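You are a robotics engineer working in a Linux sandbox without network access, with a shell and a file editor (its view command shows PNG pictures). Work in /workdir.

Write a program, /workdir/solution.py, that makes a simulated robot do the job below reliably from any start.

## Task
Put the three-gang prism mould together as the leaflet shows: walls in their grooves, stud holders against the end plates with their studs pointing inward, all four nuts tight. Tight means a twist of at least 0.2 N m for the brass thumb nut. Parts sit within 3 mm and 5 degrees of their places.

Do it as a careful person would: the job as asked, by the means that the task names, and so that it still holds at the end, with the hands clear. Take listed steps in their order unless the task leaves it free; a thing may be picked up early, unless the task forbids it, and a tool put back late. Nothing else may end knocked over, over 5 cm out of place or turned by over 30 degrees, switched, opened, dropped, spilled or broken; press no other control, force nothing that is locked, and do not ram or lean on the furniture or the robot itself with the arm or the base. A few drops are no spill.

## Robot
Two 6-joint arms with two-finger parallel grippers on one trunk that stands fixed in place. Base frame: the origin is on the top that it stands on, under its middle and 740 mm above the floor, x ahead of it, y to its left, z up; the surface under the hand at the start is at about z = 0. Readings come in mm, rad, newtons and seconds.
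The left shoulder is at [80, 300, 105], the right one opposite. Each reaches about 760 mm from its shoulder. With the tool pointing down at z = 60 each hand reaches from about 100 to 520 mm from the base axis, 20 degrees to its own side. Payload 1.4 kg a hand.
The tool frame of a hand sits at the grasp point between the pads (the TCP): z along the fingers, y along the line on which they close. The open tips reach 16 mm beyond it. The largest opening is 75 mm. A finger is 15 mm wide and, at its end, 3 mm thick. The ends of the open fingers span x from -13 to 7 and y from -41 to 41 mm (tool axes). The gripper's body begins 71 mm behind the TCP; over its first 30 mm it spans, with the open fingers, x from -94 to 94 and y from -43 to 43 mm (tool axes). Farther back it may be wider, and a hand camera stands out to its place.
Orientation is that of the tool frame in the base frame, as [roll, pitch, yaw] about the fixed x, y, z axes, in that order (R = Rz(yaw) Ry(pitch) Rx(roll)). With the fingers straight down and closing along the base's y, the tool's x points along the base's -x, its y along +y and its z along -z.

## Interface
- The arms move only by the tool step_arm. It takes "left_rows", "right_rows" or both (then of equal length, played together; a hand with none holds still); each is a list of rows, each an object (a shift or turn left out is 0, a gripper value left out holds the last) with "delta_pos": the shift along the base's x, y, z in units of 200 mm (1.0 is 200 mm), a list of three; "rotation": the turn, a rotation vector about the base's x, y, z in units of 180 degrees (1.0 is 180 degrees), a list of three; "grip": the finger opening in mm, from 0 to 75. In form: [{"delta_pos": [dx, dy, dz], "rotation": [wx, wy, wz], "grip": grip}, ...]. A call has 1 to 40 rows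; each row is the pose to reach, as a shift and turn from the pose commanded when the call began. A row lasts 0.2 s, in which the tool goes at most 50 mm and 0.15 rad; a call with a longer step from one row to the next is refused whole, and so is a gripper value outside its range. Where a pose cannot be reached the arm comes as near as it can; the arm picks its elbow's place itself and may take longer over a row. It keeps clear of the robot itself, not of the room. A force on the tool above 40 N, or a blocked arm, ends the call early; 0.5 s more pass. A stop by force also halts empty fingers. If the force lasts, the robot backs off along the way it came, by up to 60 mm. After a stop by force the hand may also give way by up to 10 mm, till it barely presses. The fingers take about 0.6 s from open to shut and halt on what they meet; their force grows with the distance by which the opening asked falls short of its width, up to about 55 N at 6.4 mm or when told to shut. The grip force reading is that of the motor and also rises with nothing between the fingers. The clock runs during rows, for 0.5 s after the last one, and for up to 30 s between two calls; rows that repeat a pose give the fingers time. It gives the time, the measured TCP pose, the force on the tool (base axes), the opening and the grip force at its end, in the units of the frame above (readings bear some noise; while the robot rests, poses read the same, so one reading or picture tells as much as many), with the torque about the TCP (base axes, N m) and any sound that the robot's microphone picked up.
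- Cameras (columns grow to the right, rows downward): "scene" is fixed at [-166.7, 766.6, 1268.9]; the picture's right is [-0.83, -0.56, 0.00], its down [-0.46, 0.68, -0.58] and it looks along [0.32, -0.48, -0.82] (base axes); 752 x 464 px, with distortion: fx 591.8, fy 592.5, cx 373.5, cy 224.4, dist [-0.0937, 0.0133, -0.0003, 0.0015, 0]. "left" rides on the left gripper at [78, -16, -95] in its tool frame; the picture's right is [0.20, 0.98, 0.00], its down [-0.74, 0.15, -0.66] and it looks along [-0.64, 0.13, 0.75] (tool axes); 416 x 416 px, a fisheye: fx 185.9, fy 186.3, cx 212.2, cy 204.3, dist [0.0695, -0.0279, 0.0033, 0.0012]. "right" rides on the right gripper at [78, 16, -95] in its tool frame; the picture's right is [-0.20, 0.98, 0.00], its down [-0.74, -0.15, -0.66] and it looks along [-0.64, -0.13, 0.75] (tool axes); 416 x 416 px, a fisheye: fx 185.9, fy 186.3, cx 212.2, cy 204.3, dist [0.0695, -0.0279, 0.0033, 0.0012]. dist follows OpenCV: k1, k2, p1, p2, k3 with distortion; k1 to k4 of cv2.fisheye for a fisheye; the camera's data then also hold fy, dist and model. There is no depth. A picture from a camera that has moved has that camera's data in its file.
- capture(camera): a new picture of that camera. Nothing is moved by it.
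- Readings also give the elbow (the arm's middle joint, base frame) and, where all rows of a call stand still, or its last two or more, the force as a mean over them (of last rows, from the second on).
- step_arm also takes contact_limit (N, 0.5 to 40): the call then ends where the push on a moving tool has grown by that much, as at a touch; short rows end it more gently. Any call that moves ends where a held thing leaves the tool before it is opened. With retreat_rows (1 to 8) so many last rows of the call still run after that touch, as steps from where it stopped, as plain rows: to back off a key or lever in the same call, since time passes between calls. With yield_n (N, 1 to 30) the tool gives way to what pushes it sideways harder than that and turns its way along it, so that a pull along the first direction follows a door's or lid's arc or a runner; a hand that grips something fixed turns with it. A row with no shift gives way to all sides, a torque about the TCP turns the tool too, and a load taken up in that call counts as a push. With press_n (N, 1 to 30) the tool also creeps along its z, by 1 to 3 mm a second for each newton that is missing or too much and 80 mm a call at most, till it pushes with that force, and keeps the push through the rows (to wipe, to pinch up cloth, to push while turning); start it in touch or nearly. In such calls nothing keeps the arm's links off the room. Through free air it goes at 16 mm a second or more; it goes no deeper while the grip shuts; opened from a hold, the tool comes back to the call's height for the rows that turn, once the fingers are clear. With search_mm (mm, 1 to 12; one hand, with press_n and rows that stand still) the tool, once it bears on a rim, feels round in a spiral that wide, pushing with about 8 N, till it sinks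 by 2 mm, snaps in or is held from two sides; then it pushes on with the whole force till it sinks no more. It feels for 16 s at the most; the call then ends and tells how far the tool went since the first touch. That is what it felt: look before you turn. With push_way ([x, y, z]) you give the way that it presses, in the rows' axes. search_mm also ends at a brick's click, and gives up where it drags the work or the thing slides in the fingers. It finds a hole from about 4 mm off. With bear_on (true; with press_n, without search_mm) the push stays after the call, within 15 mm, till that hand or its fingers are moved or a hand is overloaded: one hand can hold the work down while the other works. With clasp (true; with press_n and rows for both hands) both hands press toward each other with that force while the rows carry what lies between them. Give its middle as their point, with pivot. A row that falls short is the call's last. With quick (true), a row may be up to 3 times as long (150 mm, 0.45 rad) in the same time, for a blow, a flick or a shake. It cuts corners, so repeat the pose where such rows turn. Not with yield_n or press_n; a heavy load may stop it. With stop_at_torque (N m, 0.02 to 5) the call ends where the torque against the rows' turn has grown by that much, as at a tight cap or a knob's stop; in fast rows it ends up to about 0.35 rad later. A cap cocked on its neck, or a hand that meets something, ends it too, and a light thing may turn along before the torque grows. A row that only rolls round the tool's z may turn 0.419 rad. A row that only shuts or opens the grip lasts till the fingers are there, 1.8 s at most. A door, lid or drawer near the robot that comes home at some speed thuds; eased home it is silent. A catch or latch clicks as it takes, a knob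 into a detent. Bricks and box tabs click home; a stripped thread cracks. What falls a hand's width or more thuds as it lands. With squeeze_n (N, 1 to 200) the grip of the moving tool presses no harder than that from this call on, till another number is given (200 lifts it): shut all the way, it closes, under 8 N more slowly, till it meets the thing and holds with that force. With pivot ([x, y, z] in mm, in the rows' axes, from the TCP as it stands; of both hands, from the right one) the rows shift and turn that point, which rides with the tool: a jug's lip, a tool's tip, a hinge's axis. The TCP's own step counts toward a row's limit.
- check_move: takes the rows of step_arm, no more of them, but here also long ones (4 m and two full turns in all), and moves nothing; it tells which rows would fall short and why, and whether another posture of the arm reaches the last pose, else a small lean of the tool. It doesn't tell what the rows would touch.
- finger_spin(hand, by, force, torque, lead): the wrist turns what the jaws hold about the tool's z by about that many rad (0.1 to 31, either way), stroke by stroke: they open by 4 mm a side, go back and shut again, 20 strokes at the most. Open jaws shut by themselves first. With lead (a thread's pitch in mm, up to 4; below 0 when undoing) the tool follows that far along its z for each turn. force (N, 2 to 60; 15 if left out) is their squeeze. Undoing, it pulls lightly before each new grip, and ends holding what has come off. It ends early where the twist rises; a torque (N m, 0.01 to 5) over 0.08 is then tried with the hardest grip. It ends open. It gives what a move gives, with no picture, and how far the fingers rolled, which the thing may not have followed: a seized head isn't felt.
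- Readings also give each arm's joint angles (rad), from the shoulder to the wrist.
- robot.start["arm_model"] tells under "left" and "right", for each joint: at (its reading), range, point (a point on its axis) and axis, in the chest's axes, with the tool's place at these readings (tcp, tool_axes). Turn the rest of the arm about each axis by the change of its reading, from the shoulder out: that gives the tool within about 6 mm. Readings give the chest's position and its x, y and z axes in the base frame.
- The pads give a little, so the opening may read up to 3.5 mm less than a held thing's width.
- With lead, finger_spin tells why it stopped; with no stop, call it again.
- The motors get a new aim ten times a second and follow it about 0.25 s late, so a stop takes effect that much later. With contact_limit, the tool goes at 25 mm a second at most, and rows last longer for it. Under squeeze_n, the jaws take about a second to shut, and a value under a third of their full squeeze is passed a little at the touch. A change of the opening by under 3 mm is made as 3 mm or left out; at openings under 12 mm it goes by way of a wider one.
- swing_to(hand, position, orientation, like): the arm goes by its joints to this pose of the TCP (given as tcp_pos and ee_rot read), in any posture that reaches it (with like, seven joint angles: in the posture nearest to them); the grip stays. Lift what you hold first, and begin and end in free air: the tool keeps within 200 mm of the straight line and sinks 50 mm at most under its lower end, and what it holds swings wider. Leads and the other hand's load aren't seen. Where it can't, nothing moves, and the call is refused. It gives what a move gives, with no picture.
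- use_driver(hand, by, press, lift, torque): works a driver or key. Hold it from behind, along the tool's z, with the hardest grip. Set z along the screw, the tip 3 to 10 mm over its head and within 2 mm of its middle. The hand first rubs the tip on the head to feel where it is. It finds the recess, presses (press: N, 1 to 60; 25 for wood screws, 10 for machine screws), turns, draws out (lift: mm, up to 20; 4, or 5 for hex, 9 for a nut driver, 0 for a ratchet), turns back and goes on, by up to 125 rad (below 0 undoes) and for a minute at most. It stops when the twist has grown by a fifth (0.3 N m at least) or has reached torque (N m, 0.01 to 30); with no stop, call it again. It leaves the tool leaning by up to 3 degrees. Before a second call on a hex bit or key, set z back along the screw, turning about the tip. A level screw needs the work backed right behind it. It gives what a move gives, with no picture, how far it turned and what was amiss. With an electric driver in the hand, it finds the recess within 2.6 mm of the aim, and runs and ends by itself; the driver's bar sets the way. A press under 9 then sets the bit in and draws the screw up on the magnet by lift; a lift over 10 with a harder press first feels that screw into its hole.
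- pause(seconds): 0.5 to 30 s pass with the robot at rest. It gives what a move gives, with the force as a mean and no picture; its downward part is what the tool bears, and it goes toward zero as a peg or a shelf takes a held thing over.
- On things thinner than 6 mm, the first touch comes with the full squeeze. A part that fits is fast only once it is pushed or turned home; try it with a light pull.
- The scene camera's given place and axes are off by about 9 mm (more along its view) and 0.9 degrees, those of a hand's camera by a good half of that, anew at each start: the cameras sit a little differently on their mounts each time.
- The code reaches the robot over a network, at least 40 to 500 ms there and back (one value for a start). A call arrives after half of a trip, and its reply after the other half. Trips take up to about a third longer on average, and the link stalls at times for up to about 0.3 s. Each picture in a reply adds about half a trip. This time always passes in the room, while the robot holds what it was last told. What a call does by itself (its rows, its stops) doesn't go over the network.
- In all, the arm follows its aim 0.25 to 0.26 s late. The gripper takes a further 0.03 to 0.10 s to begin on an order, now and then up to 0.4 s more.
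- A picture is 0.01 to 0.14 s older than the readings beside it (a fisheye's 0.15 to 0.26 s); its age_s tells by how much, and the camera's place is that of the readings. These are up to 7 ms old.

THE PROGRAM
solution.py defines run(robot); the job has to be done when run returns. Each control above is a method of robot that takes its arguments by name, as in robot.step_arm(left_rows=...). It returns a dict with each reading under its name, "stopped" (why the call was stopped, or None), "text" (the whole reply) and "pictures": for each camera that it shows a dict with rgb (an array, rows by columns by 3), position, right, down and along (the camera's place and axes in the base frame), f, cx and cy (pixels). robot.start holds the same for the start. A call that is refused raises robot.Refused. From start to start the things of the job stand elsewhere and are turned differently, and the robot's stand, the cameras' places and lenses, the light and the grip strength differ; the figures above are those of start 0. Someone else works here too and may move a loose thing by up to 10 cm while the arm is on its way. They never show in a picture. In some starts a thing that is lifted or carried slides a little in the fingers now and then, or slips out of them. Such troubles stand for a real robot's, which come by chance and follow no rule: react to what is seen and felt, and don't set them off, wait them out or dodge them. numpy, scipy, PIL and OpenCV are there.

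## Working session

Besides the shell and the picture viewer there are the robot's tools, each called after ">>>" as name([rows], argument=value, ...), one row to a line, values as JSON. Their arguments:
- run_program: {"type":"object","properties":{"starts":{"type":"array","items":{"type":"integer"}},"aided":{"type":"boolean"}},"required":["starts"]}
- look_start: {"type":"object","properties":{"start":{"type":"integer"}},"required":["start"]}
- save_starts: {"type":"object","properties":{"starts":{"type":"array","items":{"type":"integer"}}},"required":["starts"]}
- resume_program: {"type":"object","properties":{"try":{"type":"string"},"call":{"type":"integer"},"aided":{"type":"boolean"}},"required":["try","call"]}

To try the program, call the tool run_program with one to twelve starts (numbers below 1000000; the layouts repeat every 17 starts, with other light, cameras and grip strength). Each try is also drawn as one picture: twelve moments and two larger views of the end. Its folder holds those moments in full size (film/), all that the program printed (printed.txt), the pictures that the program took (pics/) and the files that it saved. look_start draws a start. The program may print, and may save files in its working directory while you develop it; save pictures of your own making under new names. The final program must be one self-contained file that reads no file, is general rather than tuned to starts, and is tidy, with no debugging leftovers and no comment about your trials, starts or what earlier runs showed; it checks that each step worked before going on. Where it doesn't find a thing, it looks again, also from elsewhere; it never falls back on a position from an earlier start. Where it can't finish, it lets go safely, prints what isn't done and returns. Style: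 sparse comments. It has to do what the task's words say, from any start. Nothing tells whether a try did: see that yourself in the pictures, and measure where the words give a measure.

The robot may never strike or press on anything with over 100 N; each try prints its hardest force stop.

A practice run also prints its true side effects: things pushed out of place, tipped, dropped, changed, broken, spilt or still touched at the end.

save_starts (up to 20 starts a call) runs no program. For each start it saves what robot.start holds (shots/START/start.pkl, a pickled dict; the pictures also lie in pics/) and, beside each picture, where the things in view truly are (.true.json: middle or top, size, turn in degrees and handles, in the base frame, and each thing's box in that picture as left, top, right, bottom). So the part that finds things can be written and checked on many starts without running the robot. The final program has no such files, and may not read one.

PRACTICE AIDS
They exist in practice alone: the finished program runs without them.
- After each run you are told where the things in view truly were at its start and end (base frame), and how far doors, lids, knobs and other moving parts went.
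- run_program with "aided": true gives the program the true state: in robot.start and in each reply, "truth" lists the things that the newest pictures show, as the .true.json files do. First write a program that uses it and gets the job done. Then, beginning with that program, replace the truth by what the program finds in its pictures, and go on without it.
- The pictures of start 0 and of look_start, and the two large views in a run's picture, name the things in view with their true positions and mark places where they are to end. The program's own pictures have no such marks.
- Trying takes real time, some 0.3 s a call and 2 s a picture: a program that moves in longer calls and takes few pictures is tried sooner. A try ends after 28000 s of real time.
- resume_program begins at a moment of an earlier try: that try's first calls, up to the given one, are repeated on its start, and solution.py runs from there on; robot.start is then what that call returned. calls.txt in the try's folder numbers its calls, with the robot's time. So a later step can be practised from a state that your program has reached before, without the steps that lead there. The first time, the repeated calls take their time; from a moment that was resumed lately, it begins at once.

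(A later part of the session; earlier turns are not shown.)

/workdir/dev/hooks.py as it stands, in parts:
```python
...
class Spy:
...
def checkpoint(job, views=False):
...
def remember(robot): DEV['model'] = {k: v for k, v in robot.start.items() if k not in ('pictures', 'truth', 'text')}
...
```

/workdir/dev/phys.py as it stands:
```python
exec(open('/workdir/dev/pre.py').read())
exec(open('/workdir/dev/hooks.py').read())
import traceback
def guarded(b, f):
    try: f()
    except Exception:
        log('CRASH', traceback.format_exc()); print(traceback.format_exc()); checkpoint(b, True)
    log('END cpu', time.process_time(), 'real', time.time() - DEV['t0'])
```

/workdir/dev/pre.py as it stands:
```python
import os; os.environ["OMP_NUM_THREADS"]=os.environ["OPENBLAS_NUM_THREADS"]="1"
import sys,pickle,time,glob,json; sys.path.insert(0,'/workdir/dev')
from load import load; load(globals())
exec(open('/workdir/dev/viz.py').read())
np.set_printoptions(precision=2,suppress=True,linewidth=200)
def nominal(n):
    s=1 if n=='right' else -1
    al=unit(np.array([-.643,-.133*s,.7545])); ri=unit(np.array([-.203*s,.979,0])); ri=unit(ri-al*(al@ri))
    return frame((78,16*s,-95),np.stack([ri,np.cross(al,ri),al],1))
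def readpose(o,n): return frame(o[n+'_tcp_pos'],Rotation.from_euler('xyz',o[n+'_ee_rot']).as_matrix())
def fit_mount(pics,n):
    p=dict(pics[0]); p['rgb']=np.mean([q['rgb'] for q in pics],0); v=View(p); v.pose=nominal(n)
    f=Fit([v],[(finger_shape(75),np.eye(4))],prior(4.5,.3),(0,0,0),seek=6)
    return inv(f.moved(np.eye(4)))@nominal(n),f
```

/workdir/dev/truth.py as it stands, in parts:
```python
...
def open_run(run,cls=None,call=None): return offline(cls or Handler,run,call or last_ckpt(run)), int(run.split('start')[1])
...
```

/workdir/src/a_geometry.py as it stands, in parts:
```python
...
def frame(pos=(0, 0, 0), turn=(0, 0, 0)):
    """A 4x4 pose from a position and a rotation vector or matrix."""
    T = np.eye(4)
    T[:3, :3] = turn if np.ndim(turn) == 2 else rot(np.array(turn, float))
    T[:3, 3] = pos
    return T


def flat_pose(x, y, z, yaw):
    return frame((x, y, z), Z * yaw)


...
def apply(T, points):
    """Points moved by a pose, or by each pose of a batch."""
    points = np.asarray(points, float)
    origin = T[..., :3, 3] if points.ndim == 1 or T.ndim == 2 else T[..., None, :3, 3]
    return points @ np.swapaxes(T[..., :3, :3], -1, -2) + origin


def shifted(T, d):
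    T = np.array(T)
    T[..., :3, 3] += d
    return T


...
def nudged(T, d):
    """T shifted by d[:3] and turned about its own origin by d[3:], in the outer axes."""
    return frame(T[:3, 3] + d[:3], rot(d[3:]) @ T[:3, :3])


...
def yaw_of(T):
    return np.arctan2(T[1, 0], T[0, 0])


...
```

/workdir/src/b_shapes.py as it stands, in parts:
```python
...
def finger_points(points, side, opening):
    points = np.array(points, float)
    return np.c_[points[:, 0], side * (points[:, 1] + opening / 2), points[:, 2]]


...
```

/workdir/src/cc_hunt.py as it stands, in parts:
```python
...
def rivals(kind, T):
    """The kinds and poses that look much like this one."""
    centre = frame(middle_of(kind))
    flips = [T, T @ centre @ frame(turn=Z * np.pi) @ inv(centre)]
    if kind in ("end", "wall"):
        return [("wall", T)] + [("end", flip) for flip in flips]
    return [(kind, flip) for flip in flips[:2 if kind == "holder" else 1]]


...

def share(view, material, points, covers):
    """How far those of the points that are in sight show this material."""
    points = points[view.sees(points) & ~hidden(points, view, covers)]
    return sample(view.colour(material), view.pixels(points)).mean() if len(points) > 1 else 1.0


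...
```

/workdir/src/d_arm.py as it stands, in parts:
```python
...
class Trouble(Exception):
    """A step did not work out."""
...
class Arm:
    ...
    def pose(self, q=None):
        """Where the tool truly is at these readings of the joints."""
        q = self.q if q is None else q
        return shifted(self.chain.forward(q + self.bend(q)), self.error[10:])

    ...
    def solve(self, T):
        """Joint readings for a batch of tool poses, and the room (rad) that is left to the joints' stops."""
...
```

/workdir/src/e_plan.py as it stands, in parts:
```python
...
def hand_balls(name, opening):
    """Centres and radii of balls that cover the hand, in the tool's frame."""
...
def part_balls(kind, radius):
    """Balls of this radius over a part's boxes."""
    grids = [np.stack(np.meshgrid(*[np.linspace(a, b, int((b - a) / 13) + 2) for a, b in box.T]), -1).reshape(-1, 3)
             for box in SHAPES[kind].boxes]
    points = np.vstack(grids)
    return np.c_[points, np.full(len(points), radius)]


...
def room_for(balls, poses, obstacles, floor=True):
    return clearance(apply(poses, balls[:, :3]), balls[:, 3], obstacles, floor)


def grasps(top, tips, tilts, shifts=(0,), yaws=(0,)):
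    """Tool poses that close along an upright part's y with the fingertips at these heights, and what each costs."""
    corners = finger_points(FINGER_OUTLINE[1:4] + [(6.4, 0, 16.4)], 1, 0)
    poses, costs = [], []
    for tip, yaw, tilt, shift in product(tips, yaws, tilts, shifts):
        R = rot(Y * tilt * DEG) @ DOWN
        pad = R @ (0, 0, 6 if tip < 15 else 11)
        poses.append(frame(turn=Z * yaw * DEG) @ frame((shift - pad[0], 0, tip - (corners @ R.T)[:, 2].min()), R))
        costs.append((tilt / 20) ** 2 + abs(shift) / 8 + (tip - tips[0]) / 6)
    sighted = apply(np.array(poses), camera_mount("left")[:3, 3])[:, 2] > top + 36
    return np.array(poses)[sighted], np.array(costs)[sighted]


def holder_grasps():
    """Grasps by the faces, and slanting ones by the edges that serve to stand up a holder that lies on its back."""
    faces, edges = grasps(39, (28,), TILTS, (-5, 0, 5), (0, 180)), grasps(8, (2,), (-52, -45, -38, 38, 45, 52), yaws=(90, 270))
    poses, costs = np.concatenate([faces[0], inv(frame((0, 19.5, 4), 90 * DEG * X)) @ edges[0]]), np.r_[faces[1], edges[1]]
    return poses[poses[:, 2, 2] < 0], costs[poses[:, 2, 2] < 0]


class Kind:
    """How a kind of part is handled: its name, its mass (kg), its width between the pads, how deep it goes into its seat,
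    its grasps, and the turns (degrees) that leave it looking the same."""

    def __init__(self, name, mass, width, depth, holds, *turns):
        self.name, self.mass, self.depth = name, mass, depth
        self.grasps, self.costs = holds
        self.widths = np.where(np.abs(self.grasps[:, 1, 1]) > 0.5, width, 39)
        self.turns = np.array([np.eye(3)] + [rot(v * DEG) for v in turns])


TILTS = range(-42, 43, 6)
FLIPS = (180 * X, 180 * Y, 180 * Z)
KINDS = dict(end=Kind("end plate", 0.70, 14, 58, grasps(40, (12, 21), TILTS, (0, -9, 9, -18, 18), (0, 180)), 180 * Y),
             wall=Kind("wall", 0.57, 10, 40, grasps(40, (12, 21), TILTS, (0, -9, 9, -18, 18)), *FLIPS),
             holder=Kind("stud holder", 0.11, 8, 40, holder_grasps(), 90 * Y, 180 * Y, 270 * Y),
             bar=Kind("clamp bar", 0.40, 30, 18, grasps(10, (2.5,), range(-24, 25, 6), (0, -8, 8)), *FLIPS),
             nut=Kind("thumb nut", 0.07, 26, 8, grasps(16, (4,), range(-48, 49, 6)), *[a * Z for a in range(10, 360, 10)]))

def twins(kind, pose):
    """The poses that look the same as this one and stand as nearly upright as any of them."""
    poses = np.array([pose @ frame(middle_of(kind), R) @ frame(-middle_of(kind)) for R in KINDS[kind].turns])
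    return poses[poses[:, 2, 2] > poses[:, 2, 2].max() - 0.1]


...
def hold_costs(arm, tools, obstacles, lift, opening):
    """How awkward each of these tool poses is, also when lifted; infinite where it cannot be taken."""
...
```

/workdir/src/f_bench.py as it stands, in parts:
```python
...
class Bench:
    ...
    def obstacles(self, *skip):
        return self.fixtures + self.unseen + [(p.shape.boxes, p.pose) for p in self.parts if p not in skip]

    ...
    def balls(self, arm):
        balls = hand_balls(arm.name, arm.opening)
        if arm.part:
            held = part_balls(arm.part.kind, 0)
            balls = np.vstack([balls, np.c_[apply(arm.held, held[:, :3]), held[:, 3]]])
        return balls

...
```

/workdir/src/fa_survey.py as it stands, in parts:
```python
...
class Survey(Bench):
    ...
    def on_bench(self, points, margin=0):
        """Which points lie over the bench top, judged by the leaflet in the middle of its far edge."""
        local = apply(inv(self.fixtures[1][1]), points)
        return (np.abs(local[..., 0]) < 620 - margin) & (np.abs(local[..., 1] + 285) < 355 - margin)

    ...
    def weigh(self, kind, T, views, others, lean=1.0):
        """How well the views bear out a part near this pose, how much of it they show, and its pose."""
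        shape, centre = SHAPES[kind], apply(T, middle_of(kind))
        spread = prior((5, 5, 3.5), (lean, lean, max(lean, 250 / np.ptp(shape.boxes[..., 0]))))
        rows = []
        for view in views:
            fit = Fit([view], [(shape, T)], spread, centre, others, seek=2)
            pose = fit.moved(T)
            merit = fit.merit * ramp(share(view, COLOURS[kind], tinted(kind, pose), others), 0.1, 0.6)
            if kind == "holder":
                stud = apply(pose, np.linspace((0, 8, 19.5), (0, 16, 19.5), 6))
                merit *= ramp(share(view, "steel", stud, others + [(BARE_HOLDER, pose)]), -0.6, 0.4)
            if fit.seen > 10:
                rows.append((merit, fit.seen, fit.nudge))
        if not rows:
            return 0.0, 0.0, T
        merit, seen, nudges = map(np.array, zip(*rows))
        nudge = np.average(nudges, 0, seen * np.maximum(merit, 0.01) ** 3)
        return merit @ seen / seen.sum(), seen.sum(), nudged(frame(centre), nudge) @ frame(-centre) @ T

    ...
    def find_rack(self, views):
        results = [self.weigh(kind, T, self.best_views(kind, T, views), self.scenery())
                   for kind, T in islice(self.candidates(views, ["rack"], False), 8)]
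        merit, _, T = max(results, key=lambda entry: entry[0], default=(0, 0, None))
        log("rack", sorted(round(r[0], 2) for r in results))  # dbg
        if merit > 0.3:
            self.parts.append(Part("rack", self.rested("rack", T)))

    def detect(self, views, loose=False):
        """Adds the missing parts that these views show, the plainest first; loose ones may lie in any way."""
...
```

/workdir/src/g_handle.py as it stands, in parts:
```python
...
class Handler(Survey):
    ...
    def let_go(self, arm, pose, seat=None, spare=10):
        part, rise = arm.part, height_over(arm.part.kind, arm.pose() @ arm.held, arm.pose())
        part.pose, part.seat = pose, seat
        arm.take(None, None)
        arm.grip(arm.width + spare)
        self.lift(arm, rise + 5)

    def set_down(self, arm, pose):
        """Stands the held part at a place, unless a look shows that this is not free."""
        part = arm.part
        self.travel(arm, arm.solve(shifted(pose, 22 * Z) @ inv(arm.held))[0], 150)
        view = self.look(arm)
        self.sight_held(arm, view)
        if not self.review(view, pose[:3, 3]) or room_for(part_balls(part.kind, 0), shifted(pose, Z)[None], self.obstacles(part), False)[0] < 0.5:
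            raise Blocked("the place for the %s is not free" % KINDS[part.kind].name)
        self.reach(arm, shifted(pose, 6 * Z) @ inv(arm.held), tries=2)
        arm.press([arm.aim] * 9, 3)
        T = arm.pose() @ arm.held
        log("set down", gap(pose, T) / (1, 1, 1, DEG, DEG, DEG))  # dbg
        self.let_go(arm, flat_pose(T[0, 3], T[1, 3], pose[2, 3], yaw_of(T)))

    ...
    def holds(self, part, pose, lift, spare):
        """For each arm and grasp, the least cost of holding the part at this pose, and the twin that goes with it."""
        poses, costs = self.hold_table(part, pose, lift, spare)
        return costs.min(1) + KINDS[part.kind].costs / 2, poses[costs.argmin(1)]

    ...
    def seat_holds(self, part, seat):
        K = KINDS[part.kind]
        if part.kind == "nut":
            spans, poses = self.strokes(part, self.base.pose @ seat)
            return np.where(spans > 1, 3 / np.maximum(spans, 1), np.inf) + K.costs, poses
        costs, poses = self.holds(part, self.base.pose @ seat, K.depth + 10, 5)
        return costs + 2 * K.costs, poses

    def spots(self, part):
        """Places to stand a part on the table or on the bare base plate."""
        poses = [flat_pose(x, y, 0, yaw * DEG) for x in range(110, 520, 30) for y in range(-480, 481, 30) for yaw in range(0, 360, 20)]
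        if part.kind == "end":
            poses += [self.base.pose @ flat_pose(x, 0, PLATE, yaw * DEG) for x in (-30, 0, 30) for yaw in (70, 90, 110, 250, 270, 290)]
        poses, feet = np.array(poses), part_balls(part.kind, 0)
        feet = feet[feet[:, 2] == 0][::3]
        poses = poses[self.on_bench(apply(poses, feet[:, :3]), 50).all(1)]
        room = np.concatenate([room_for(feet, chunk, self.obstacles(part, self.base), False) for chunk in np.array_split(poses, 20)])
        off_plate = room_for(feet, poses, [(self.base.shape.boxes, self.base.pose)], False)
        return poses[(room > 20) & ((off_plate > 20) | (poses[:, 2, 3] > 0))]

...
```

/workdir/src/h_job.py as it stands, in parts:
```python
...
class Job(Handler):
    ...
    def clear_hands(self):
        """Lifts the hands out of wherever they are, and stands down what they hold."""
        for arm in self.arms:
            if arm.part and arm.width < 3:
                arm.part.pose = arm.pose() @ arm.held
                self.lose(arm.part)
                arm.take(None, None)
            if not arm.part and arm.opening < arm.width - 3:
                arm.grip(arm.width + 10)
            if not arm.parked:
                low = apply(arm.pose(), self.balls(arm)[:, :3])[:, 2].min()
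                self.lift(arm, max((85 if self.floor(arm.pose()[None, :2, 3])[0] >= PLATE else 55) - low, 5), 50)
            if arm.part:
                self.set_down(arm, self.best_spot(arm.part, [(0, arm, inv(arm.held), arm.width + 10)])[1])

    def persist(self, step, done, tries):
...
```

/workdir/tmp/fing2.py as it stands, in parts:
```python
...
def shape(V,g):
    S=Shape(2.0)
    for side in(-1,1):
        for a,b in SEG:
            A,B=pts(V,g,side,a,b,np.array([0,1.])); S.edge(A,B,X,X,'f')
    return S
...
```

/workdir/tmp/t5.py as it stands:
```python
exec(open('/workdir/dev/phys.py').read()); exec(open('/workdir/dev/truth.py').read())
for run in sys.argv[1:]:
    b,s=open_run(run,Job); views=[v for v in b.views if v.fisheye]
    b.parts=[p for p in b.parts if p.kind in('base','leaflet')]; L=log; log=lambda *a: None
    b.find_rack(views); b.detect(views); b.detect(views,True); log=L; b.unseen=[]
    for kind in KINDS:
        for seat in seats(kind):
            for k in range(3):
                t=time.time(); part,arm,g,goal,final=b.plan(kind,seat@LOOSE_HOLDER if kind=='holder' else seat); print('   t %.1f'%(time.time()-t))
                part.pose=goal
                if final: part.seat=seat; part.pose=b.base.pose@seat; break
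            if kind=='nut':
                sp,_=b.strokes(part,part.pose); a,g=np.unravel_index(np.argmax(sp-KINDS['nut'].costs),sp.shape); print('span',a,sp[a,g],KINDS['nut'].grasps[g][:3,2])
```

View /workdir/tmp/a.png

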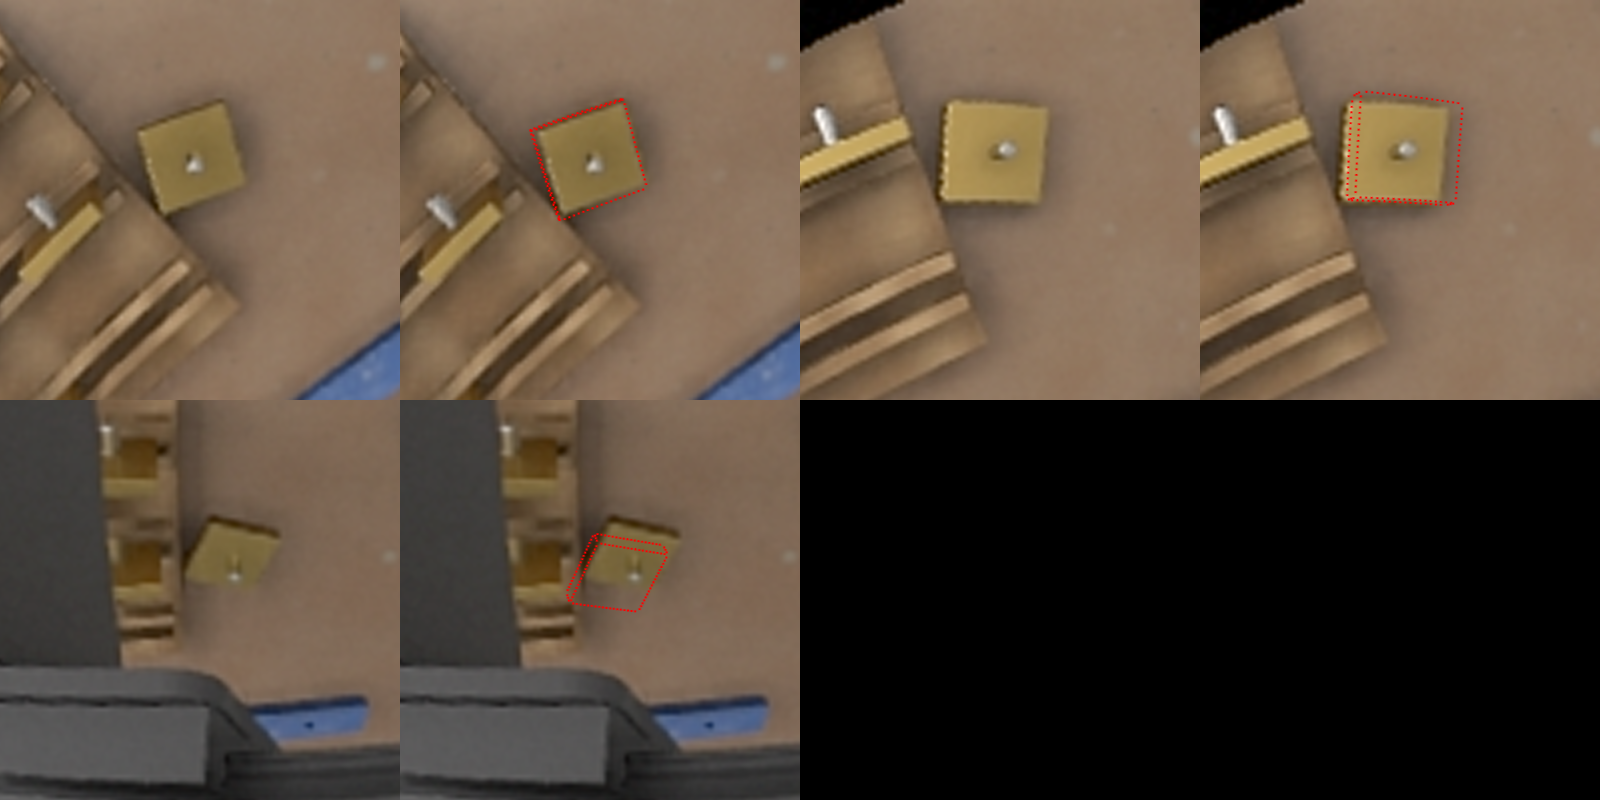

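```bash
cd /workdir; python3 - <<'E'
p='src/cc_hunt.py'; s=open(p).read()
s=s.replace('''    return [(kind, flip) for flip in flips[:2 if kind == "holder" else 1]]
''','''    return [(kind, flip) for flip in flips[:2 if kind == "holder" and abs(T[2, 1]) < 0.4 else 1]]
''')
s=s.replace('''def share(view, material, points, covers):''','''def share(view, material, points, covers, unseen=1.0):''')
s=s.replace("if len(points) > 1 else 1.0","if len(points) > 1 else unseen")
open(p,'w').write(s)
p='src/fa_survey.py'; s=open(p).read()
s=s.replace("others + [(BARE_HOLDER, pose)]), -0.6, 0.4)","others + [(BARE_HOLDER, pose)], 0.3), -0.6, 0.4)")
open(p,'w').write(s)
E
timeout 570 python3 tmp/t5.py 028_start20 028_start29 | grep -v "^   t 0" | cut -c1-170 | tail -52
```

```text
PLAN end 2.64 left [413.92 425.26   0.  ] [-0.21  0.   -0.98] [394.32  17.44  10.  ] True [2.689340459854443, 2.640840654303531]
PLAN end 6.59 left [247.76 320.61   0.  ] [-0.1   0.   -0.99] [170.  30.   0.] False [inf, 6.593464743366446]
   t 1.3
PLAN end 1.62 right [170.  30.   0.] [ 0.1   0.   -0.99] [ 417.3  -171.17   10.  ] True [1.6223663194418283]
PLAN wall 6.25 right [235.61 190.25   0.  ] [ 0.41  0.   -0.91] [480.26 -67.8   10.  ] True [6.261125625236434, 6.25021654037198, inf, inf]
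PLAN wall 5.47 right [307.38 168.73   0.  ] [ 0.41  0.   -0.91] [430.62 -73.84  10.  ] True [5.465809716648592, 6.6553222773081435, 7.1505767130757185]
PLAN wall 3.78 left [378.33 166.89   0.  ] [ 0.31  0.   -0.95] [380.99 -79.89  10.  ] True [3.7791462518917873, 5.876855924022865]
PLAN wall 5.72 left [550.41 256.92   0.  ] [ 0.41  0.   -0.91] [331.36 -85.93  10.  ] True [5.719563893912529]
PLAN holder 4.52 right [ 326.46 -272.62    8.  ] [-0.31  0.   -0.95] [446.49   2.64  10.  ] True [4.518468825305458, 4.519604057567257, 4.524050893395177, inf, inf, inf]
PLAN holder 3.22 right [ 325.44 -333.86    8.  ] [-0.21  0.   -0.98] [396.86  -3.41  10.  ] True [3.222765468813525, 3.2280373740120654, inf, inf, inf]
PLAN holder 2.62 right [ 323.12 -393.15    8.  ] [-0.1   0.   -0.99] [347.23  -9.45  10.  ] True [2.6180517920885444, inf, inf, inf]
PLAN holder 2.89 right [ 393.89 -270.85    8.  ] [ 0.21  0.   -0.98] [ 464.39 -144.28   10.  ] True [2.889013032535559, 2.889797927785497, inf]
PLAN holder 2.28 right [ 394.31 -330.38    8.  ] [ 0.1   0.   -0.99] [ 414.76 -150.32   10.  ] True [2.27752926644073, inf]
PLAN holder inf left [ 431.24 -340.3     4.  ] [ 0.59  0.   -0.81] [ 365.12 -156.37   10.  ] True [inf, inf]Traceback (most recent call last):
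  File "/workdir/tmp/t5.py", line 9, in <module>
    t=time.time(); part,arm,g,goal,final=b.plan(kind,seat@LOOSE_HOLDER if kind=='holder' else seat); print('   t %.1f'%(time.time()-t))
                                         ~~~~~~^^^^^^^^^^^^^^^^^^^^^^^^^^^^^^^^^^^^^^^^^^^^^^^^^^^^
  File "/workdir/src/g_handle.py", line 293, in plan
    raise Trouble("no %s can be brought to its place" % K.name)
Trouble: no stud holder can be brought to its place
```

```bash
cd /workdir; cat > tmp/t6.py <<'E'
exec(open('/workdir/dev/phys.py').read())
L=frame((0,19.5,4),90*DEG*X); balls=hand_balls('right',47)
corners = finger_points(FINGER_OUTLINE[1:4] + [(6.4, 0, 16.4)], 1, 0)
for tilt in (-48,-44,-40,-36,-32,32,36,40,44,48):
  row=[]
  for shift in (-14,-10,-5,0,5,10,14):
    R = rot(Y * tilt * DEG) @ DOWN; pad = R @ (0, 0, 6); tip=2
    G=frame(turn=Z*90*DEG)@frame((shift - pad[0], 0, tip - (corners @ R.T)[:, 2].min()), R)
    U=inv(L)@G
    if U[2,2]>0: U=inv(L)@frame(turn=Z*np.pi)@G
    c=lambda T:(apply(T,balls[:,:3])[:,2]-balls[:,3])[-22:].min()
    row.append('%3d: %5.1f %5.1f'%(shift,c(G),c(U)))
  print(tilt,' | '.join(row),'cam',apply(G,(78,16,-95))[2].round(), 'lowest',apply(G,corners)[np.argmin(apply(G,corners)[:,2])].round())
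E
python3 tmp/t6.py
```

```text
-48 -14:  -2.8  20.1 | -10:  -2.8  16.1 |  -5:  -2.8  11.1 |   0:  -2.8   6.1 |   5:  -2.8   1.1 |  10:  -2.8  -3.9 |  14:  -2.8  -7.9 cam 23.0 lowest [ 0. 17.  2.]
-44 -14:   6.6  12.1 | -10:   6.6   8.1 |  -5:   6.6   3.1 |   0:   6.6  -1.9 |   5:   6.6  -6.9 |  10:   6.6 -11.9 |  14:   6.6 -15.9 cam 32.0 lowest [ 0. 17.  2.]
-40 -14:  15.9   4.1 | -10:  15.9   0.1 |  -5:  15.9  -4.9 |   0:  15.9  -9.9 |   5:  15.9 -14.9 |  10:  15.9 -19.9 |  14:  15.9 -23.9 cam 41.0 lowest [ 0. 16.  2.]
-36 -14:  24.9  -3.8 | -10:  24.9  -7.8 |  -5:  24.9 -12.8 |   0:  24.9 -17.8 |   5:  24.9 -22.8 |  10:  24.9 -27.8 |  14:  24.9 -31.8 cam 50.0 lowest [ 0. 15.  2.]
-32 -14:  33.7 -11.6 | -10:  33.7 -15.6 |  -5:  33.7 -20.6 |   0:  33.7 -25.6 |   5:  33.7 -30.6 |  10:  33.7 -35.6 |  14:  33.7 -39.6 cam 59.0 lowest [ 0. 14.  2.]
32 -14:  19.9 -34.2 | -10:  19.9 -30.2 |  -5:  19.9 -25.2 |   0:  19.9 -20.2 |   5:  19.9 -15.2 |  10:  19.9 -10.2 |  14:  19.9  -6.2 cam 141.0 lowest [ 0. 13.  2.]
36 -14:  11.9 -24.9 | -10:  11.9 -20.9 |  -5:  11.9 -15.9 |   0:  11.9 -10.9 |   5:  11.9  -5.9 |  10:  11.9  -0.9 |  14:  11.9   3.1 cam 141.0 lowest [ 0. 12.  2.]
40 -14:   3.8 -15.6 | -10:   3.8 -11.6 |  -5:   3.8  -6.6 |   0:   3.8  -1.6 |   5:   3.8   3.4 |  10:   3.8   8.4 |  14:   3.8  12.4 cam 141.0 lowest [ 0. 11.  2.]
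44 -14:  -4.4  -6.4 | -10:  -4.4  -2.4 |  -5:  -4.4   2.6 |   0:  -4.4   7.6 |   5:  -4.4  12.6 |  10:  -4.4  17.6 |  14:  -4.4  21.6 cam 140.0 lowest [ 0. 10.  2.]
48 -14: -12.3   2.7 | -10: -12.3   6.7 |  -5: -12.3  11.7 |   0: -12.3  16.7 |   5: -12.3  21.7 |  10: -12.3  26.7 |  14: -12.3  30.7 cam 139.0 lowest [ 0. 27.  2.]
```

```bash
cd /workdir; python3 - <<'E'
p='src/e_plan.py'; s=open(p).read()
s=s.replace('''def grasps(top, tips, tilts, shifts=(0,), yaws=(0,)):
    """Tool poses that close along an upright part's y with the fingertips at these heights, and what each costs."""''','''def grasps(eye, tips, tilts, shifts=(0,), yaws=(0,)):
    """Tool poses that close along an upright part's y, with the fingertips at these heights and the camera above eye, and their costs."""''')
s=s.replace("[:, 2] > top + 36","[:, 2] > eye")
old=s[s.index("    faces, edges = grasps(39"):s.index("    return poses[poses[:, 2, 2] < 0]")]
s=s.replace(old,'''    poses, costs = grasps(75, (28,), TILTS, (-5, 0, 5), (0, 180))
    for tilt, shift in ((39, 12), (-43, -12)):
        edges = grasps(0, (2,), (tilt,), (shift,), (90, 270))
        poses, costs = np.concatenate([poses, inv(frame((0, 19.5, 4), 90 * DEG * X)) @ edges[0]]), np.r_[costs, edges[1]]
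''')
s=s.replace("grasps(40, (12","grasps(76, (12").replace("grasps(10, (2.5,)","grasps(46, (2.5,)").replace("grasps(16, (4,)","grasps(30, (4,)")
open(p,'w').write(s)
E
timeout 570 python3 tmp/t5.py 028_start20 028_start29 | grep -v "^   t 0" | cut -c1-150 | tail -52 | awk 'NR>13'
```

```text
PLAN holder inf left [ 431.24 -340.3     4.  ] [ 0.59  0.   -0.81] [ 365.12 -156.37   10.  ] True [inf]Traceback (most recent call last):
  File "/workdir/tmp/t5.py", line 9, in <module>
    t=time.time(); part,arm,g,goal,final=b.plan(kind,seat@LOOSE_HOLDER if kind=='holder' else seat); print('   t %.1f'%(time.time()-t))
                                         ~~~~~~^^^^^^^^^^^^^^^^^^^^^^^^^^^^^^^^^^^^^^^^^^^^^^^^^^^^
  File "/workdir/src/g_handle.py", line 293, in plan
    raise Trouble("no %s can be brought to its place" % K.name)
Trouble: no stud holder can be brought to its place
```

```bash
cd /workdir; cat > tmp/t6.py <<'E'
exec(open('/workdir/dev/phys.py').read()); exec(open('/workdir/dev/truth.py').read())
b,s=open_run('028_start20',Job); views=[v for v in b.views if v.fisheye]
b.parts=[p for p in b.parts if p.kind in('base','leaflet')]
L=log; log=lambda *a: None; b.find_rack(views); b.detect(views);  b.detect(views,True); log=L; b.unseen=[]
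checkpoint(b)
p=[p for p in b.parts if p.kind=='holder'][-1]; print(p.pose)
b.parts=[q for q in b.parts if q.kind!='holder' or q is p]
K=KINDS['holder']
for T in twins('holder',p.pose):
    for g in np.flatnonzero(K.widths>10):
        G=T@K.grasps[g]; a=b.arms[1]
        print(G[:3,2].round(2),G[:3,3].round(),a.solve(G)[0],a.solve(G)[1].round(2),a.solve(shifted(G,45*Z))[1].round(2),[(q.kind,room_for(hand_balls('right',47),G[None],[(q.shape.boxes,q.pose)],False)[0].round(1)) for q in b.parts if q is not p and room_for(hand_balls('right',47),G[None],[(q.shape.boxes,q.pose)],False)[0]<10],room_for(hand_balls('right',47),G[None],[])[0].round(1))
print(a.chain.range)
E
cd tmp; python3 t6.py
```

```text
CHECKPOINT 75
[[   0.33    0.      0.94  431.24]
 [   0.94    0.     -0.33 -340.3 ]
 [  -0.      1.     -0.      4.  ]
 [   0.      0.      0.      1.  ]]
[-0.59  0.21 -0.78] [ 464. -352.   18.] [-0.18  1.44  0.25  2.21  1.48  0.06] -0.49 -0.53 [] 2.0
[-0.64  0.23 -0.73] [ 465. -352.   18.] [-0.16  1.34  0.25  2.38  1.46 -3.07] -0.27 -0.33 [] 1.9
[-0.21 -0.59 -0.78] [ 455. -332.   18.] [ 0.23  0.97  1.11  1.55  2.15 -0.95] -0.02 -0.16 [('base', 8.6), ('rack', 3.2)] 2.0
[-0.23 -0.64 -0.73] [ 455. -332.   18.] [0.11 0.78 1.26 1.58 2.25 2.09] -0.04 -0.2 [('rack', 3.7)] 1.9
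[ 0.59 -0.21 -0.78] [ 435. -342.   18.] [ 0.03  0.06  2.63 -0.11  1.81 -2.91] -0.85 -0.85 [('rack', -10.0)] 2.0
[ 0.64 -0.23 -0.73] [ 434. -341.   18.] [-0.04  0.08  2.34  0.06  1.79  0.16] 0.71 0.82 [('rack', -7.1)] 1.9
[ 0.21  0.59 -0.78] [ 444. -362.   18.] [-0.51  0.64  1.69  1.03  0.91  1.29] 0.51 0.36 [('rack', -4.0), ('bar', -2.3)] 2.0
[ 0.23  0.64 -0.73] [ 444. -362.   18.] [-0.36  0.51  1.68  1.05  0.83 -1.67] 0.39 0.32 [('rack', -2.1), ('bar', -0.2)] 1.9
[[-2.58  3.02]
 [-1.54  2.06]
 [ 0.03  3.05]
 [-1.54  1.54]
 [ 0.03  3.11]
 [-2.06  2.06]]
```

```bash
cd /workdir; python3 - <<'E'
p='src/e_plan.py'; s=open(p).read()
old=s[s.index("def holder_grasps():"):s.index("class Kind:")]
s=s.replace(old,'''ON_BACK = frame((0, 19.5, 4), 90 * DEG * X)


def holder_grasps():
    """Grasps by the faces, and by the stud for a holder that lies on its back: the steepest of these can stand it up."""
    faces, stud = grasps(75, (28,), TILTS, (-5, 0, 5), (0, 180)), grasps(0, (10.5,), (-48, -20, 0, 20, 44), yaws=(90, 270))
    poses, costs = np.concatenate([faces[0], inv(ON_BACK) @ stud[0]]), np.r_[faces[1], stud[1]]
    return poses[poses[:, 2, 2] < 0.01], costs[poses[:, 2, 2] < 0.01]


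''')
s=s.replace("> 0.5, width, 39)","> 0.5, width, 6)")
open(p,'w').write(s)
p='src/g_handle.py'; s=open(p).read()
old=s[s.index("    def spots(self, part):"):]
s=s.replace(old,'''    def spots(self, part, rest):
        """Poses in which a part can be put down on the table or on the bare base plate."""
        poses = [flat_pose(x, y, 0, yaw * DEG) for x in range(110, 520, 30) for y in range(-480, 481, 30) for yaw in range(0, 360, 20)]
        if part.kind == "end":
            poses += [self.base.pose @ flat_pose(x, 0, PLATE, yaw * DEG) for x in (-30, 0, 30) for yaw in (70, 90, 110, 250, 270, 290)]
        poses, feet = np.array(poses), apply(rest, part_balls(part.kind, 0)[:, :3])
        feet = np.c_[feet, np.zeros(len(feet))][feet[:, 2] < 1][::3]
        poses = poses[self.on_bench(apply(poses, feet[:, :3]), 50).all(1)]
        room = np.concatenate([room_for(feet, chunk, self.obstacles(part, self.base), False) for chunk in np.array_split(poses, 20)])
        off_plate = room_for(feet, poses, [(self.base.shape.boxes, self.base.pose)], False)
        return poses[(room > 20) & ((off_plate > 20) | (poses[:, 2, 3] > 0))] @ rest

    def best_spot(self, part, rest, *legs):
        """Where to put a part down so that it costs least to hold it in one way, as (cost, arm, grasp, opening), of each leg."""
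        def costs(poses, obstacles):
            return [np.array([cost + hold_costs(arm, poses @ grasp, obstacles, 45, opening) for cost, arm, grasp, opening in leg]) for leg in legs]

        spots = self.spots(part, rest)
        reach = sum(c.min(0) for c in costs(spots, None))
        order = np.argsort(reach)[:np.isfinite(reach).sum()]
        for chosen in (order[:400:5], order[1::len(order) // 300 + 1]) if len(order) > 1 else ():
            tables = costs(spots[chosen], self.obstacles(part))
            total = sum(c.min(0) for c in tables)
            best = np.argmin(total)
            if np.isfinite(total[best]):
                return total[best], spots[chosen[best]], np.argmin(tables[0][:, best])
        return np.inf, None, 0

    def relay(self, part, here, starts, rest, onward):
        """The best move of a part to a place from which it can be taken on in one of the onward ways."""
        K = KINDS[part.kind]
        here = np.where(room_for(hand_balls("left", 30), rest @ K.grasps, []) > 1.2, here, np.inf)
        ways = [(a, g) for a in (0, 1) for g in np.argsort(here[a])[:6] if np.isfinite(here[a, g])]
        if not ways or not onward:
            return (np.inf,)
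        cost, spot, first = self.best_spot(part, rest, [(here[a, g], self.arms[a], K.grasps[g], K.widths[g] + 8) for a, g in ways], onward)
        return cost + 4, part, starts[ways[first]], *ways[first], spot, False

    def plan(self, kind, seat):
        """The next move towards filling a seat: the part, the arm, the grasp's number, where it goes, and whether that is the seat."""
        K, parts = KINDS[kind], [p for p in self.parts if p.kind == kind and p.seat is None]
        there, goals = self.seat_holds(parts[0], seat)
        heres = sorted([(part, *self.holds(part, part.pose, 45, 8)) for part in parts], key=lambda entry: entry[1].min())
        options = []
        for part, here, starts in heres:
            a, g = np.unravel_index(np.argmin(here + there), here.shape)
            options.append((here[a, g] + there[a, g], part, starts[a, g], a, g, goals[a, g], True))
        onward = [(there[a, g], self.arms[a], K.grasps[g], K.widths[g] + 8) for a in (0, 1) for g in np.argsort(there[a])[:6] if there[a, g] < np.inf]
        for part, here, starts in heres[:3]:
            if min(option[0] for option in options) > here.min() + there.min() + 4:
                options.append(self.relay(part, here, starts, np.eye(4), onward))
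        if kind == "holder" and min(option[0] for option in options) == np.inf:
            steep = K.grasps[(K.widths < 7) & (K.grasps[:, 2, 2] < -0.5)]
            onward = [(0, arm, inv(ON_BACK) @ twin @ grasp, 14) for arm in self.arms for twin in twins(kind, ON_BACK) for grasp in steep]
            options += [self.relay(part, here, starts, ON_BACK, onward) for part, here, starts in heres[:2]]
        best = min(options, key=lambda option: option[0])
        if best[0] == np.inf:
            raise Trouble("no %s can be brought to its place" % K.name)
        cost, part, part.pose, a, g, goal, final = best
        log("PLAN", kind, cost, self.arms[a].name, part.pose[:3, 3], K.grasps[g][:3, 2], goal[:3, 3], final, np.array([o[0] for o in options]))  # dbg
        return part, self.arms[a], g, goal, final
''')
s=s.replace("self.let_go(arm, flat_pose(T[0, 3], T[1, 3], pose[2, 3], yaw_of(T)))","self.let_go(arm, nudged(pose, gap(pose, T) * (1, 1, 0, 0, 0, 1)))")
open(p,'w').write(s)
p='src/h_job.py'; s=open(p).read()
s=s.replace('''                self.set_down(arm, self.best_spot(arm.part, [(0, arm, inv(arm.held), arm.width + 10)])[1])
''','''                rest = ON_BACK if arm.part.kind == "holder" and abs(arm.held[2, 1]) > 0.85 else np.eye(4)
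                spot = self.best_spot(arm.part, rest, [(0, arm, inv(arm.held), arm.width + 10)])[1]
                if spot is None:
                    raise Trouble("there is no place to put the %s down" % KINDS[arm.part.kind].name)
                self.set_down(arm, spot)
''')
open(p,'w').write(s)
E
timeout 570 python3 tmp/t5.py 028_start20 028_start29 | grep -v "^   t 0" | cut -c1-150 | awk 'NR>13'
```

```text
PLAN holder 5.87 right [ 443.1  -365.19    4.  ] [ 0. -1. -0.] [ 276.89 -159.75    4.  ] False [ inf  inf 5.87]
   t 2.5
PLAN holder 10.44 left [ 276.89 -159.75    4.  ] [ 0.   -0.67 -0.74] [140.  30.   0.] False [  inf 10.44]
   t 1.4
PLAN holder 2.26 right [140.  30.   0.] [ 0.  0. -1.] [ 365.12 -156.37   10.  ] True [2.26]
PLAN bar 4.27 right [ 199.72 -572.96    0.  ] [ 0.21  0.   -0.98] [394.32  17.44  50.  ] True [4.27 4.39]
PLAN bar 3.34 right [ 459.44 -499.38    0.  ] [ 0.1   0.   -0.99] [ 417.3  -171.17   50.  ] True [3.34]
PLAN nut 2.94 left [158.35 -55.94   0.  ] [ 0.21  0.   -0.98] [344.69  11.39  60.  ] True [3.01 2.94 3.4  2.94]
   t 2.2
span 0 2.0943951023931953 [ 0.21  0.   -0.98]
PLAN nut 4.59 left [257.87 -14.74   0.  ] [ 0.31  0.   -0.95] [443.95  23.48  60.  ] True [4.62 5.01 4.59]
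   t 1.6
span 0 1.9198621771937625 [ 0.41  0.   -0.91]
PLAN nut 2.26 right [ 226.22 -103.78    0.  ] [ 0.1   0.   -0.99] [ 367.66 -177.21   60.  ] True [2.26 2.26]
   t 1.2
span 1 2.6179938779914935 [ 0.1   0.   -0.99]
PLAN nut 3.87 right [ 254.39 -208.27    0.  ] [ 0.31  0.   -0.95] [ 466.93 -165.12   60.  ] True [3.87]
span 1 1.7453292519943295 [ 0.31  0.   -0.95]
PLAN end 1.55 left [250.87 407.44   0.  ] [-0.1   0.   -0.99] [409.03  67.92  10.  ] True [1.55 1.55]
PLAN end 6.90 left [264.46 470.8    0.  ] [-0.1   0.   -0.99] [170. -30.   0.] False [inf 6.9]
   t 1.0
PLAN end 1.97 right [170. -30.   0.] [ 0.1   0.   -0.99] [ 410.93 -122.07   10.  ] True [1.97]
PLAN wall 11.39 left [229.57 121.26   0.  ] [ 0.1   0.   -0.99] [170.  90.   0.] False [12.81 13.04 13.06 13.24 11.39 11.55 11.57]
   t 4.7
PLAN wall 7.19 right [170.  90.   0.] [-0.21  0.   -0.98] [484.98 -26.33  10.  ] True [ 7.19 13.04 13.06 13.24]
PLAN wall 3.61 left [305.27 205.4    0.  ] [ 0.31  0.   -0.95] [434.98 -26.82  10.  ] True [3.61 3.63 3.79]
PLAN wall 2.21 left [383.88 208.56   0.  ] [ 0.21  0.   -0.98] [384.98 -27.32  10.  ] True [2.21 2.38]
PLAN wall 1.65 left [496.33 271.18   0.  ] [ 0.1   0.   -0.99] [334.98 -27.82  10.  ] True [1.65]
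PLAN holder 7.80 right [ 390.95 -305.03    8.  ] [ 0.21  0.   -0.98] [140.   0.   0.] False [8.74 8.74  inf  inf 8.79  inf 7.95 7.95 7.8 ]
   t 8.1
PLAN holder 3.08 left [140.   0.   0.] [-0.21  0.   -0.98] [459.24  47.42  10.  ] True [3.08 8.74 8.74  inf 8.79  inf]
PLAN holder 6.14 right [ 319.43 -299.04    8.  ] [-0.41  0.   -0.91] [409.24  46.92  10.  ] True [6.14 6.14  inf 6.22  inf]
PLAN holder 4.41 right [ 313.45 -357.58    8.  ] [-0.31  0.   -0.95] [359.25  46.42  10.  ] True [4.41  inf 4.5   inf]
PLAN holder 3.49 right [ 434.52 -367.53    0.  ] [ 0.21  0.   -0.98] [ 460.72 -100.57   10.  ] True [3.49  inf 3.58]
PLAN holder 2.95 right [ 442.96 -205.78    0.  ] [ 0.21  0.   -0.98] [ 410.72 -101.07   10.  ] True [ inf 2.95]
PLAN holder 6.31 left [ 312.97 -195.2     4.  ] [ 0.41  0.   -0.91] [ 360.72 -101.57   10.  ] True [6.31]
PLAN bar 7.49 right [ 275.31 -534.29    0.  ] [ 0.41  0.   -0.91] [409.03  67.92  50.  ] True [7.49 7.76 9.95 9.96]
   t 3.7
PLAN bar 3.21 right [ 238.19 -288.99    0.  ] [ 0.1   0.   -0.99] [ 410.93 -122.07   50.  ] True [3.21]
PLAN nut 2.07 left [234.41 -20.89   0.  ] [ 0.1   0.   -0.99] [359.04  67.42  60.  ] True [2.07 2.08 2.14 7.84]
   t 2.7
span 0 3.141592653589792 [ 0.1   0.   -0.99]
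PLAN nut 3.55 left [118.72 -70.36   0.  ] [ 0.31  0.   -0.95] [459.03  68.42  60.  ] True [3.55 3.56 7.99]
   t 2.0
span 0 2.0943951023931953 [ 0.31  0.   -0.95]
PLAN nut 2.81 right [223.38 -80.11   0.  ] [ 0.21  0.   -0.98] [ 360.93 -122.57   60.  ] True [2.81 8.33]
   t 1.6
span 1 2.268928027592628 [ 0.21  0.   -0.98]
PLAN nut 9.03 right [86.35 18.2   0.  ] [ 0.67  0.   -0.74] [ 460.93 -121.57   60.  ] True [ 9.03 10.47]
   t 4.0
span 1 1.7453292519943295 [ 0.31  0.   -0.95]
```

```bash
cd /workdir; cat > solution.py <<'E'
exec(open('/workdir/dev/phys.py').read())
def run(robot):
    remember(robot); b = Job(Spy(robot))
    guarded(b, b.work)
E
cat dev/lg.sh
```

```text
#!/bin/bash
# newest run's log, filtered: lg.sh [egrep -v pattern]
d=$(ls -d /workdir/runs/* | tail -1); echo $d; grep -Ev "${1:-^$}" $d/log.txt | cut -c1-${W:-170}
```

>>> run_program(starts=[34,36])

```text
start 34: the program ran to its end; ended at 171 s after 66 calls; force stops 0; side effects: none; picture: runs/029_start34/film.png
truly, at the start (base frame, mm): studded base plate middle [385.0, -34.0, 34.0], turned -96.0 degrees; grooved end plate middle [460.0, 462.0, 20.0], turned 65.0 degrees; grooved end plate middle [245.0, 380.0, 20.0], turned -90.0 degrees; mould wall middle [199.0, 246.0, 20.0], turned -115.0 degrees; mould wall middle [278.0, 263.0, 20.0], turned -80.0 degrees; mould wall middle [338.0, 222.0, 20.0], turned -91.0 degrees; mould wall middle [442.0, 245.0, 20.0], turned 120.0 degrees; brass stud holder middle [244.0, -222.0, 28.0], turned -93.0 degrees; brass stud holder middle [241.0, -282.0, 28.0], turned -93.0 degrees; brass stud holder middle [238.0, -342.0, 28.0], turned -93.0 degrees; brass stud holder middle [316.0, -211.0, 28.0], turned 87.0 degrees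; brass stud holder middle [313.0, -271.0, 28.0], turned 87.0 degrees; brass stud holder middle [310.0, -331.0, 28.0], turned 87.0 degrees; blue clamp bar middle [388.0, -407.0, 5.0], turned -91.0 degrees; blue clamp bar middle [295.0, -561.0, 5.0], turned 117.0 degrees; brass thumb nut middle [138.0, 49.0, 8.0], turned 83.0 degrees
truly, at the end (base frame, mm): studded base plate middle [385.0, -34.0, 34.0], turned -96.0 degrees; grooved end plate middle [460.0, 462.0, 20.0], turned 65.0 degrees; grooved end plate middle [245.0, 380.0, 20.0], turned -90.0 degrees; mould wall middle [199.0, 246.0, 20.0], turned -115.0 degrees; mould wall middle [278.0, 263.0, 20.0], turned -80.0 degrees; mould wall middle [338.0, 222.0, 20.0], turned -91.0 degrees; mould wall middle [442.0, 245.0, 20.0], turned 120.0 degrees; brass stud holder middle [244.0, -222.0, 28.0], turned -93.0 degrees; brass stud holder middle [241.0, -282.0, 28.0], turned -93.0 degrees; brass stud holder middle [238.0, -342.0, 28.0], turned -93.0 degrees; brass stud holder middle [316.0, -211.0, 28.0], turned 87.0 degrees; brass stud holder middle [313.0, -271.0, 28.0], turned 87.0 degrees; brass stud holder middle [310.0, -331.0, 28.0], turned 87.0 degrees; blue clamp bar middle [388.0, -407.0, 5.0], turned -91.0 degrees; blue clamp bar middle [295.0, -561.0, 5.0], turned 117.0 degrees; brass thumb nut middle [138.0, 49.0, 8.0], turned 83.0 degrees
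Traceback (most recent call last):
  File "<string>", line 5, in guarded
  File "/workdir/src/h_job.py", line 213, in work
    self.assemble()
    ~~~~~~~~~~~~~^^
  File "/workdir/src/h_job.py", line 203, in assemble
    self.persist(lambda: self.advance(kind, seat), lambda: self.occupant(kind, seat), 12)
    ~~~~~~~~~~~~^^^^^^^^^^^^^^^^^^^^^^^^^^^^^^^^^^^^^^^^^^^^^^^^^^^^^^^^^^^^^^^^^^^^^^^^^
  File "/workdir/src/h_job.py", line 192, in persist
    step()
    ~~~~^^
  File "/workdir/src/h_job.py", line 203, in <lambda>
    self.persist(lambda: self.advance(kind, seat), lambda: self.occupant(kind, seat), 12)
                         ~~~~~~~~~~~~^^^^^^^^^^^^
  File "/workdir/src/h_job.py", line 153, in advance
    self.pick(arm, part, KINDS[kind].grasps[g], KINDS[kind].widths[g])
    ~~~~~~~~~^^^^^^^^^^^^^^^^^^^^^^^^^^^^^^^^^^^^^^^^^^^^^^^^^^^^^^^^^
  File "/workdir/src/g_handle.py", line 60, in pick
    if not self.review(view, apply(planned, middle_of(part.kind)), part):
           ~~~~~~~~~~~^^^^^^^^^^^^^^^^^^^^^^^^^^^^^^^^^^^^^^^^^^^^^^^^^^
  File "/workdir/src/fa_survey.py", line 296, in review
    merit, seen, T = results[flipped]
                     ~~~~~~~^^^^^^^^^
TypeError: list indices must be integers or slices, not numpy.bool

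start 36: the program ran to its end; ended at 243 s after 87 calls; force stops 0; side effects: none; picture: runs/029_start36/film.png
truly, at the start (base frame, mm): studded base plate middle [366.0, -28.0, 34.0], turned -95.0 degrees; grooved end plate middle [260.0, 481.0, 20.0], turned 111.0 degrees; grooved end plate middle [332.0, 383.0, 20.0], turned 76.0 degrees; mould wall middle [242.0, 239.0, 20.0], turned -71.0 degrees; mould wall middle [312.0, 236.0, 20.0], turned -91.0 degrees; mould wall middle [379.0, 222.0, 20.0], turned -88.0 degrees; mould wall middle [512.0, 271.0, 20.0], turned 41.0 degrees; brass stud holder middle [270.0, -226.0, 28.0], turned -100.0 degrees; brass stud holder middle [259.0, -285.0, 28.0], turned -100.0 degrees; brass stud holder middle [248.0, -344.0, 28.0], turned -100.0 degrees; brass stud holder middle [343.0, -225.0, 28.0], turned 80.0 degrees; brass stud holder middle [333.0, -284.0, 28.0], turned 80.0 degrees; brass stud holder middle [322.0, -343.0, 28.0], turned 80.0 degrees; blue clamp bar middle [312.0, -446.0, 5.0], turned 76.0 degrees; blue clamp bar middle [416.0, -279.0, 5.0], turned 6.0 degrees; brass thumb nut middle [117.0, 81.0, 8.0], turned -120.0 degrees
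truly, at the end (base frame, mm): studded base plate middle [366.0, -28.0, 34.0], turned -95.0 degrees; grooved end plate middle [260.0, 481.0, 20.0], turned 111.0 degrees; grooved end plate middle [332.0, 383.0, 20.0], turned 76.0 degrees; mould wall middle [242.0, 239.0, 20.0], turned -71.0 degrees; mould wall middle [312.0, 236.0, 20.0], turned -91.0 degrees; mould wall middle [379.0, 222.0, 20.0], turned -88.0 degrees; mould wall middle [512.0, 271.0, 20.0], turned 41.0 degrees; brass stud holder middle [270.0, -226.0, 28.0], turned -100.0 degrees; brass stud holder middle [259.0, -285.0, 28.0], turned -100.0 degrees; brass stud holder middle [248.0, -344.0, 28.0], turned -100.0 degrees; brass stud holder middle [343.0, -225.0, 28.0], turned 80.0 degrees; brass stud holder middle [333.0, -284.0, 28.0], turned 80.0 degrees; brass stud holder middle [322.0, -343.0, 28.0], turned 80.0 degrees; blue clamp bar middle [312.0, -446.0, 5.0], turned 76.0 degrees; blue clamp bar middle [416.0, -279.0, 5.0], turned 6.0 degrees; brass thumb nut middle [117.0, 81.0, 8.0], turned -120.0 degrees
Traceback (most recent call last):
  File "<string>", line 5, in guarded
  File "/workdir/src/h_job.py", line 213, in work
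    self.assemble()
    ~~~~~~~~~~~~~^^
  File "/workdir/src/h_job.py", line 203, in assemble
    self.persist(lambda: self.advance(kind, seat), lambda: self.occupant(kind, seat), 12)
    ~~~~~~~~~~~~^^^^^^^^^^^^^^^^^^^^^^^^^^^^^^^^^^^^^^^^^^^^^^^^^^^^^^^^^^^^^^^^^^^^^^^^^
  File "/workdir/src/h_job.py", line 198, in persist
    raise trouble
  File "/workdir/src/h_job.py", line 192, in persist
    step()
    ~~~~^^
  File "/workdir/src/h_job.py", line 203, in <lambda>
    self.persist(lambda: self.advance(kind, seat), lambda: self.occupant(kind, seat), 12)
                         ~~~~~~~~~~~~^^^^^^^^^^^^
  File "/workdir/src/h_job.py", line 151, in advance
    part, arm, g, goal, final = self.plan(kind, seat @ LOOSE_HOLDER if kind == "holder" else seat)
                                ~~~~~~~~~^^^^^^^^^^^^^^^^^^^^^^^^^^^^^^^^^^^^^^^^^^^^^^^^^^^^^^^^^
  File "/workdir/src/g_handle.py", line 308, in plan
    raise Trouble("no %s can be brought to its place" % K.name)
<run_path>.Trouble: no end plate can be brought to its place
```

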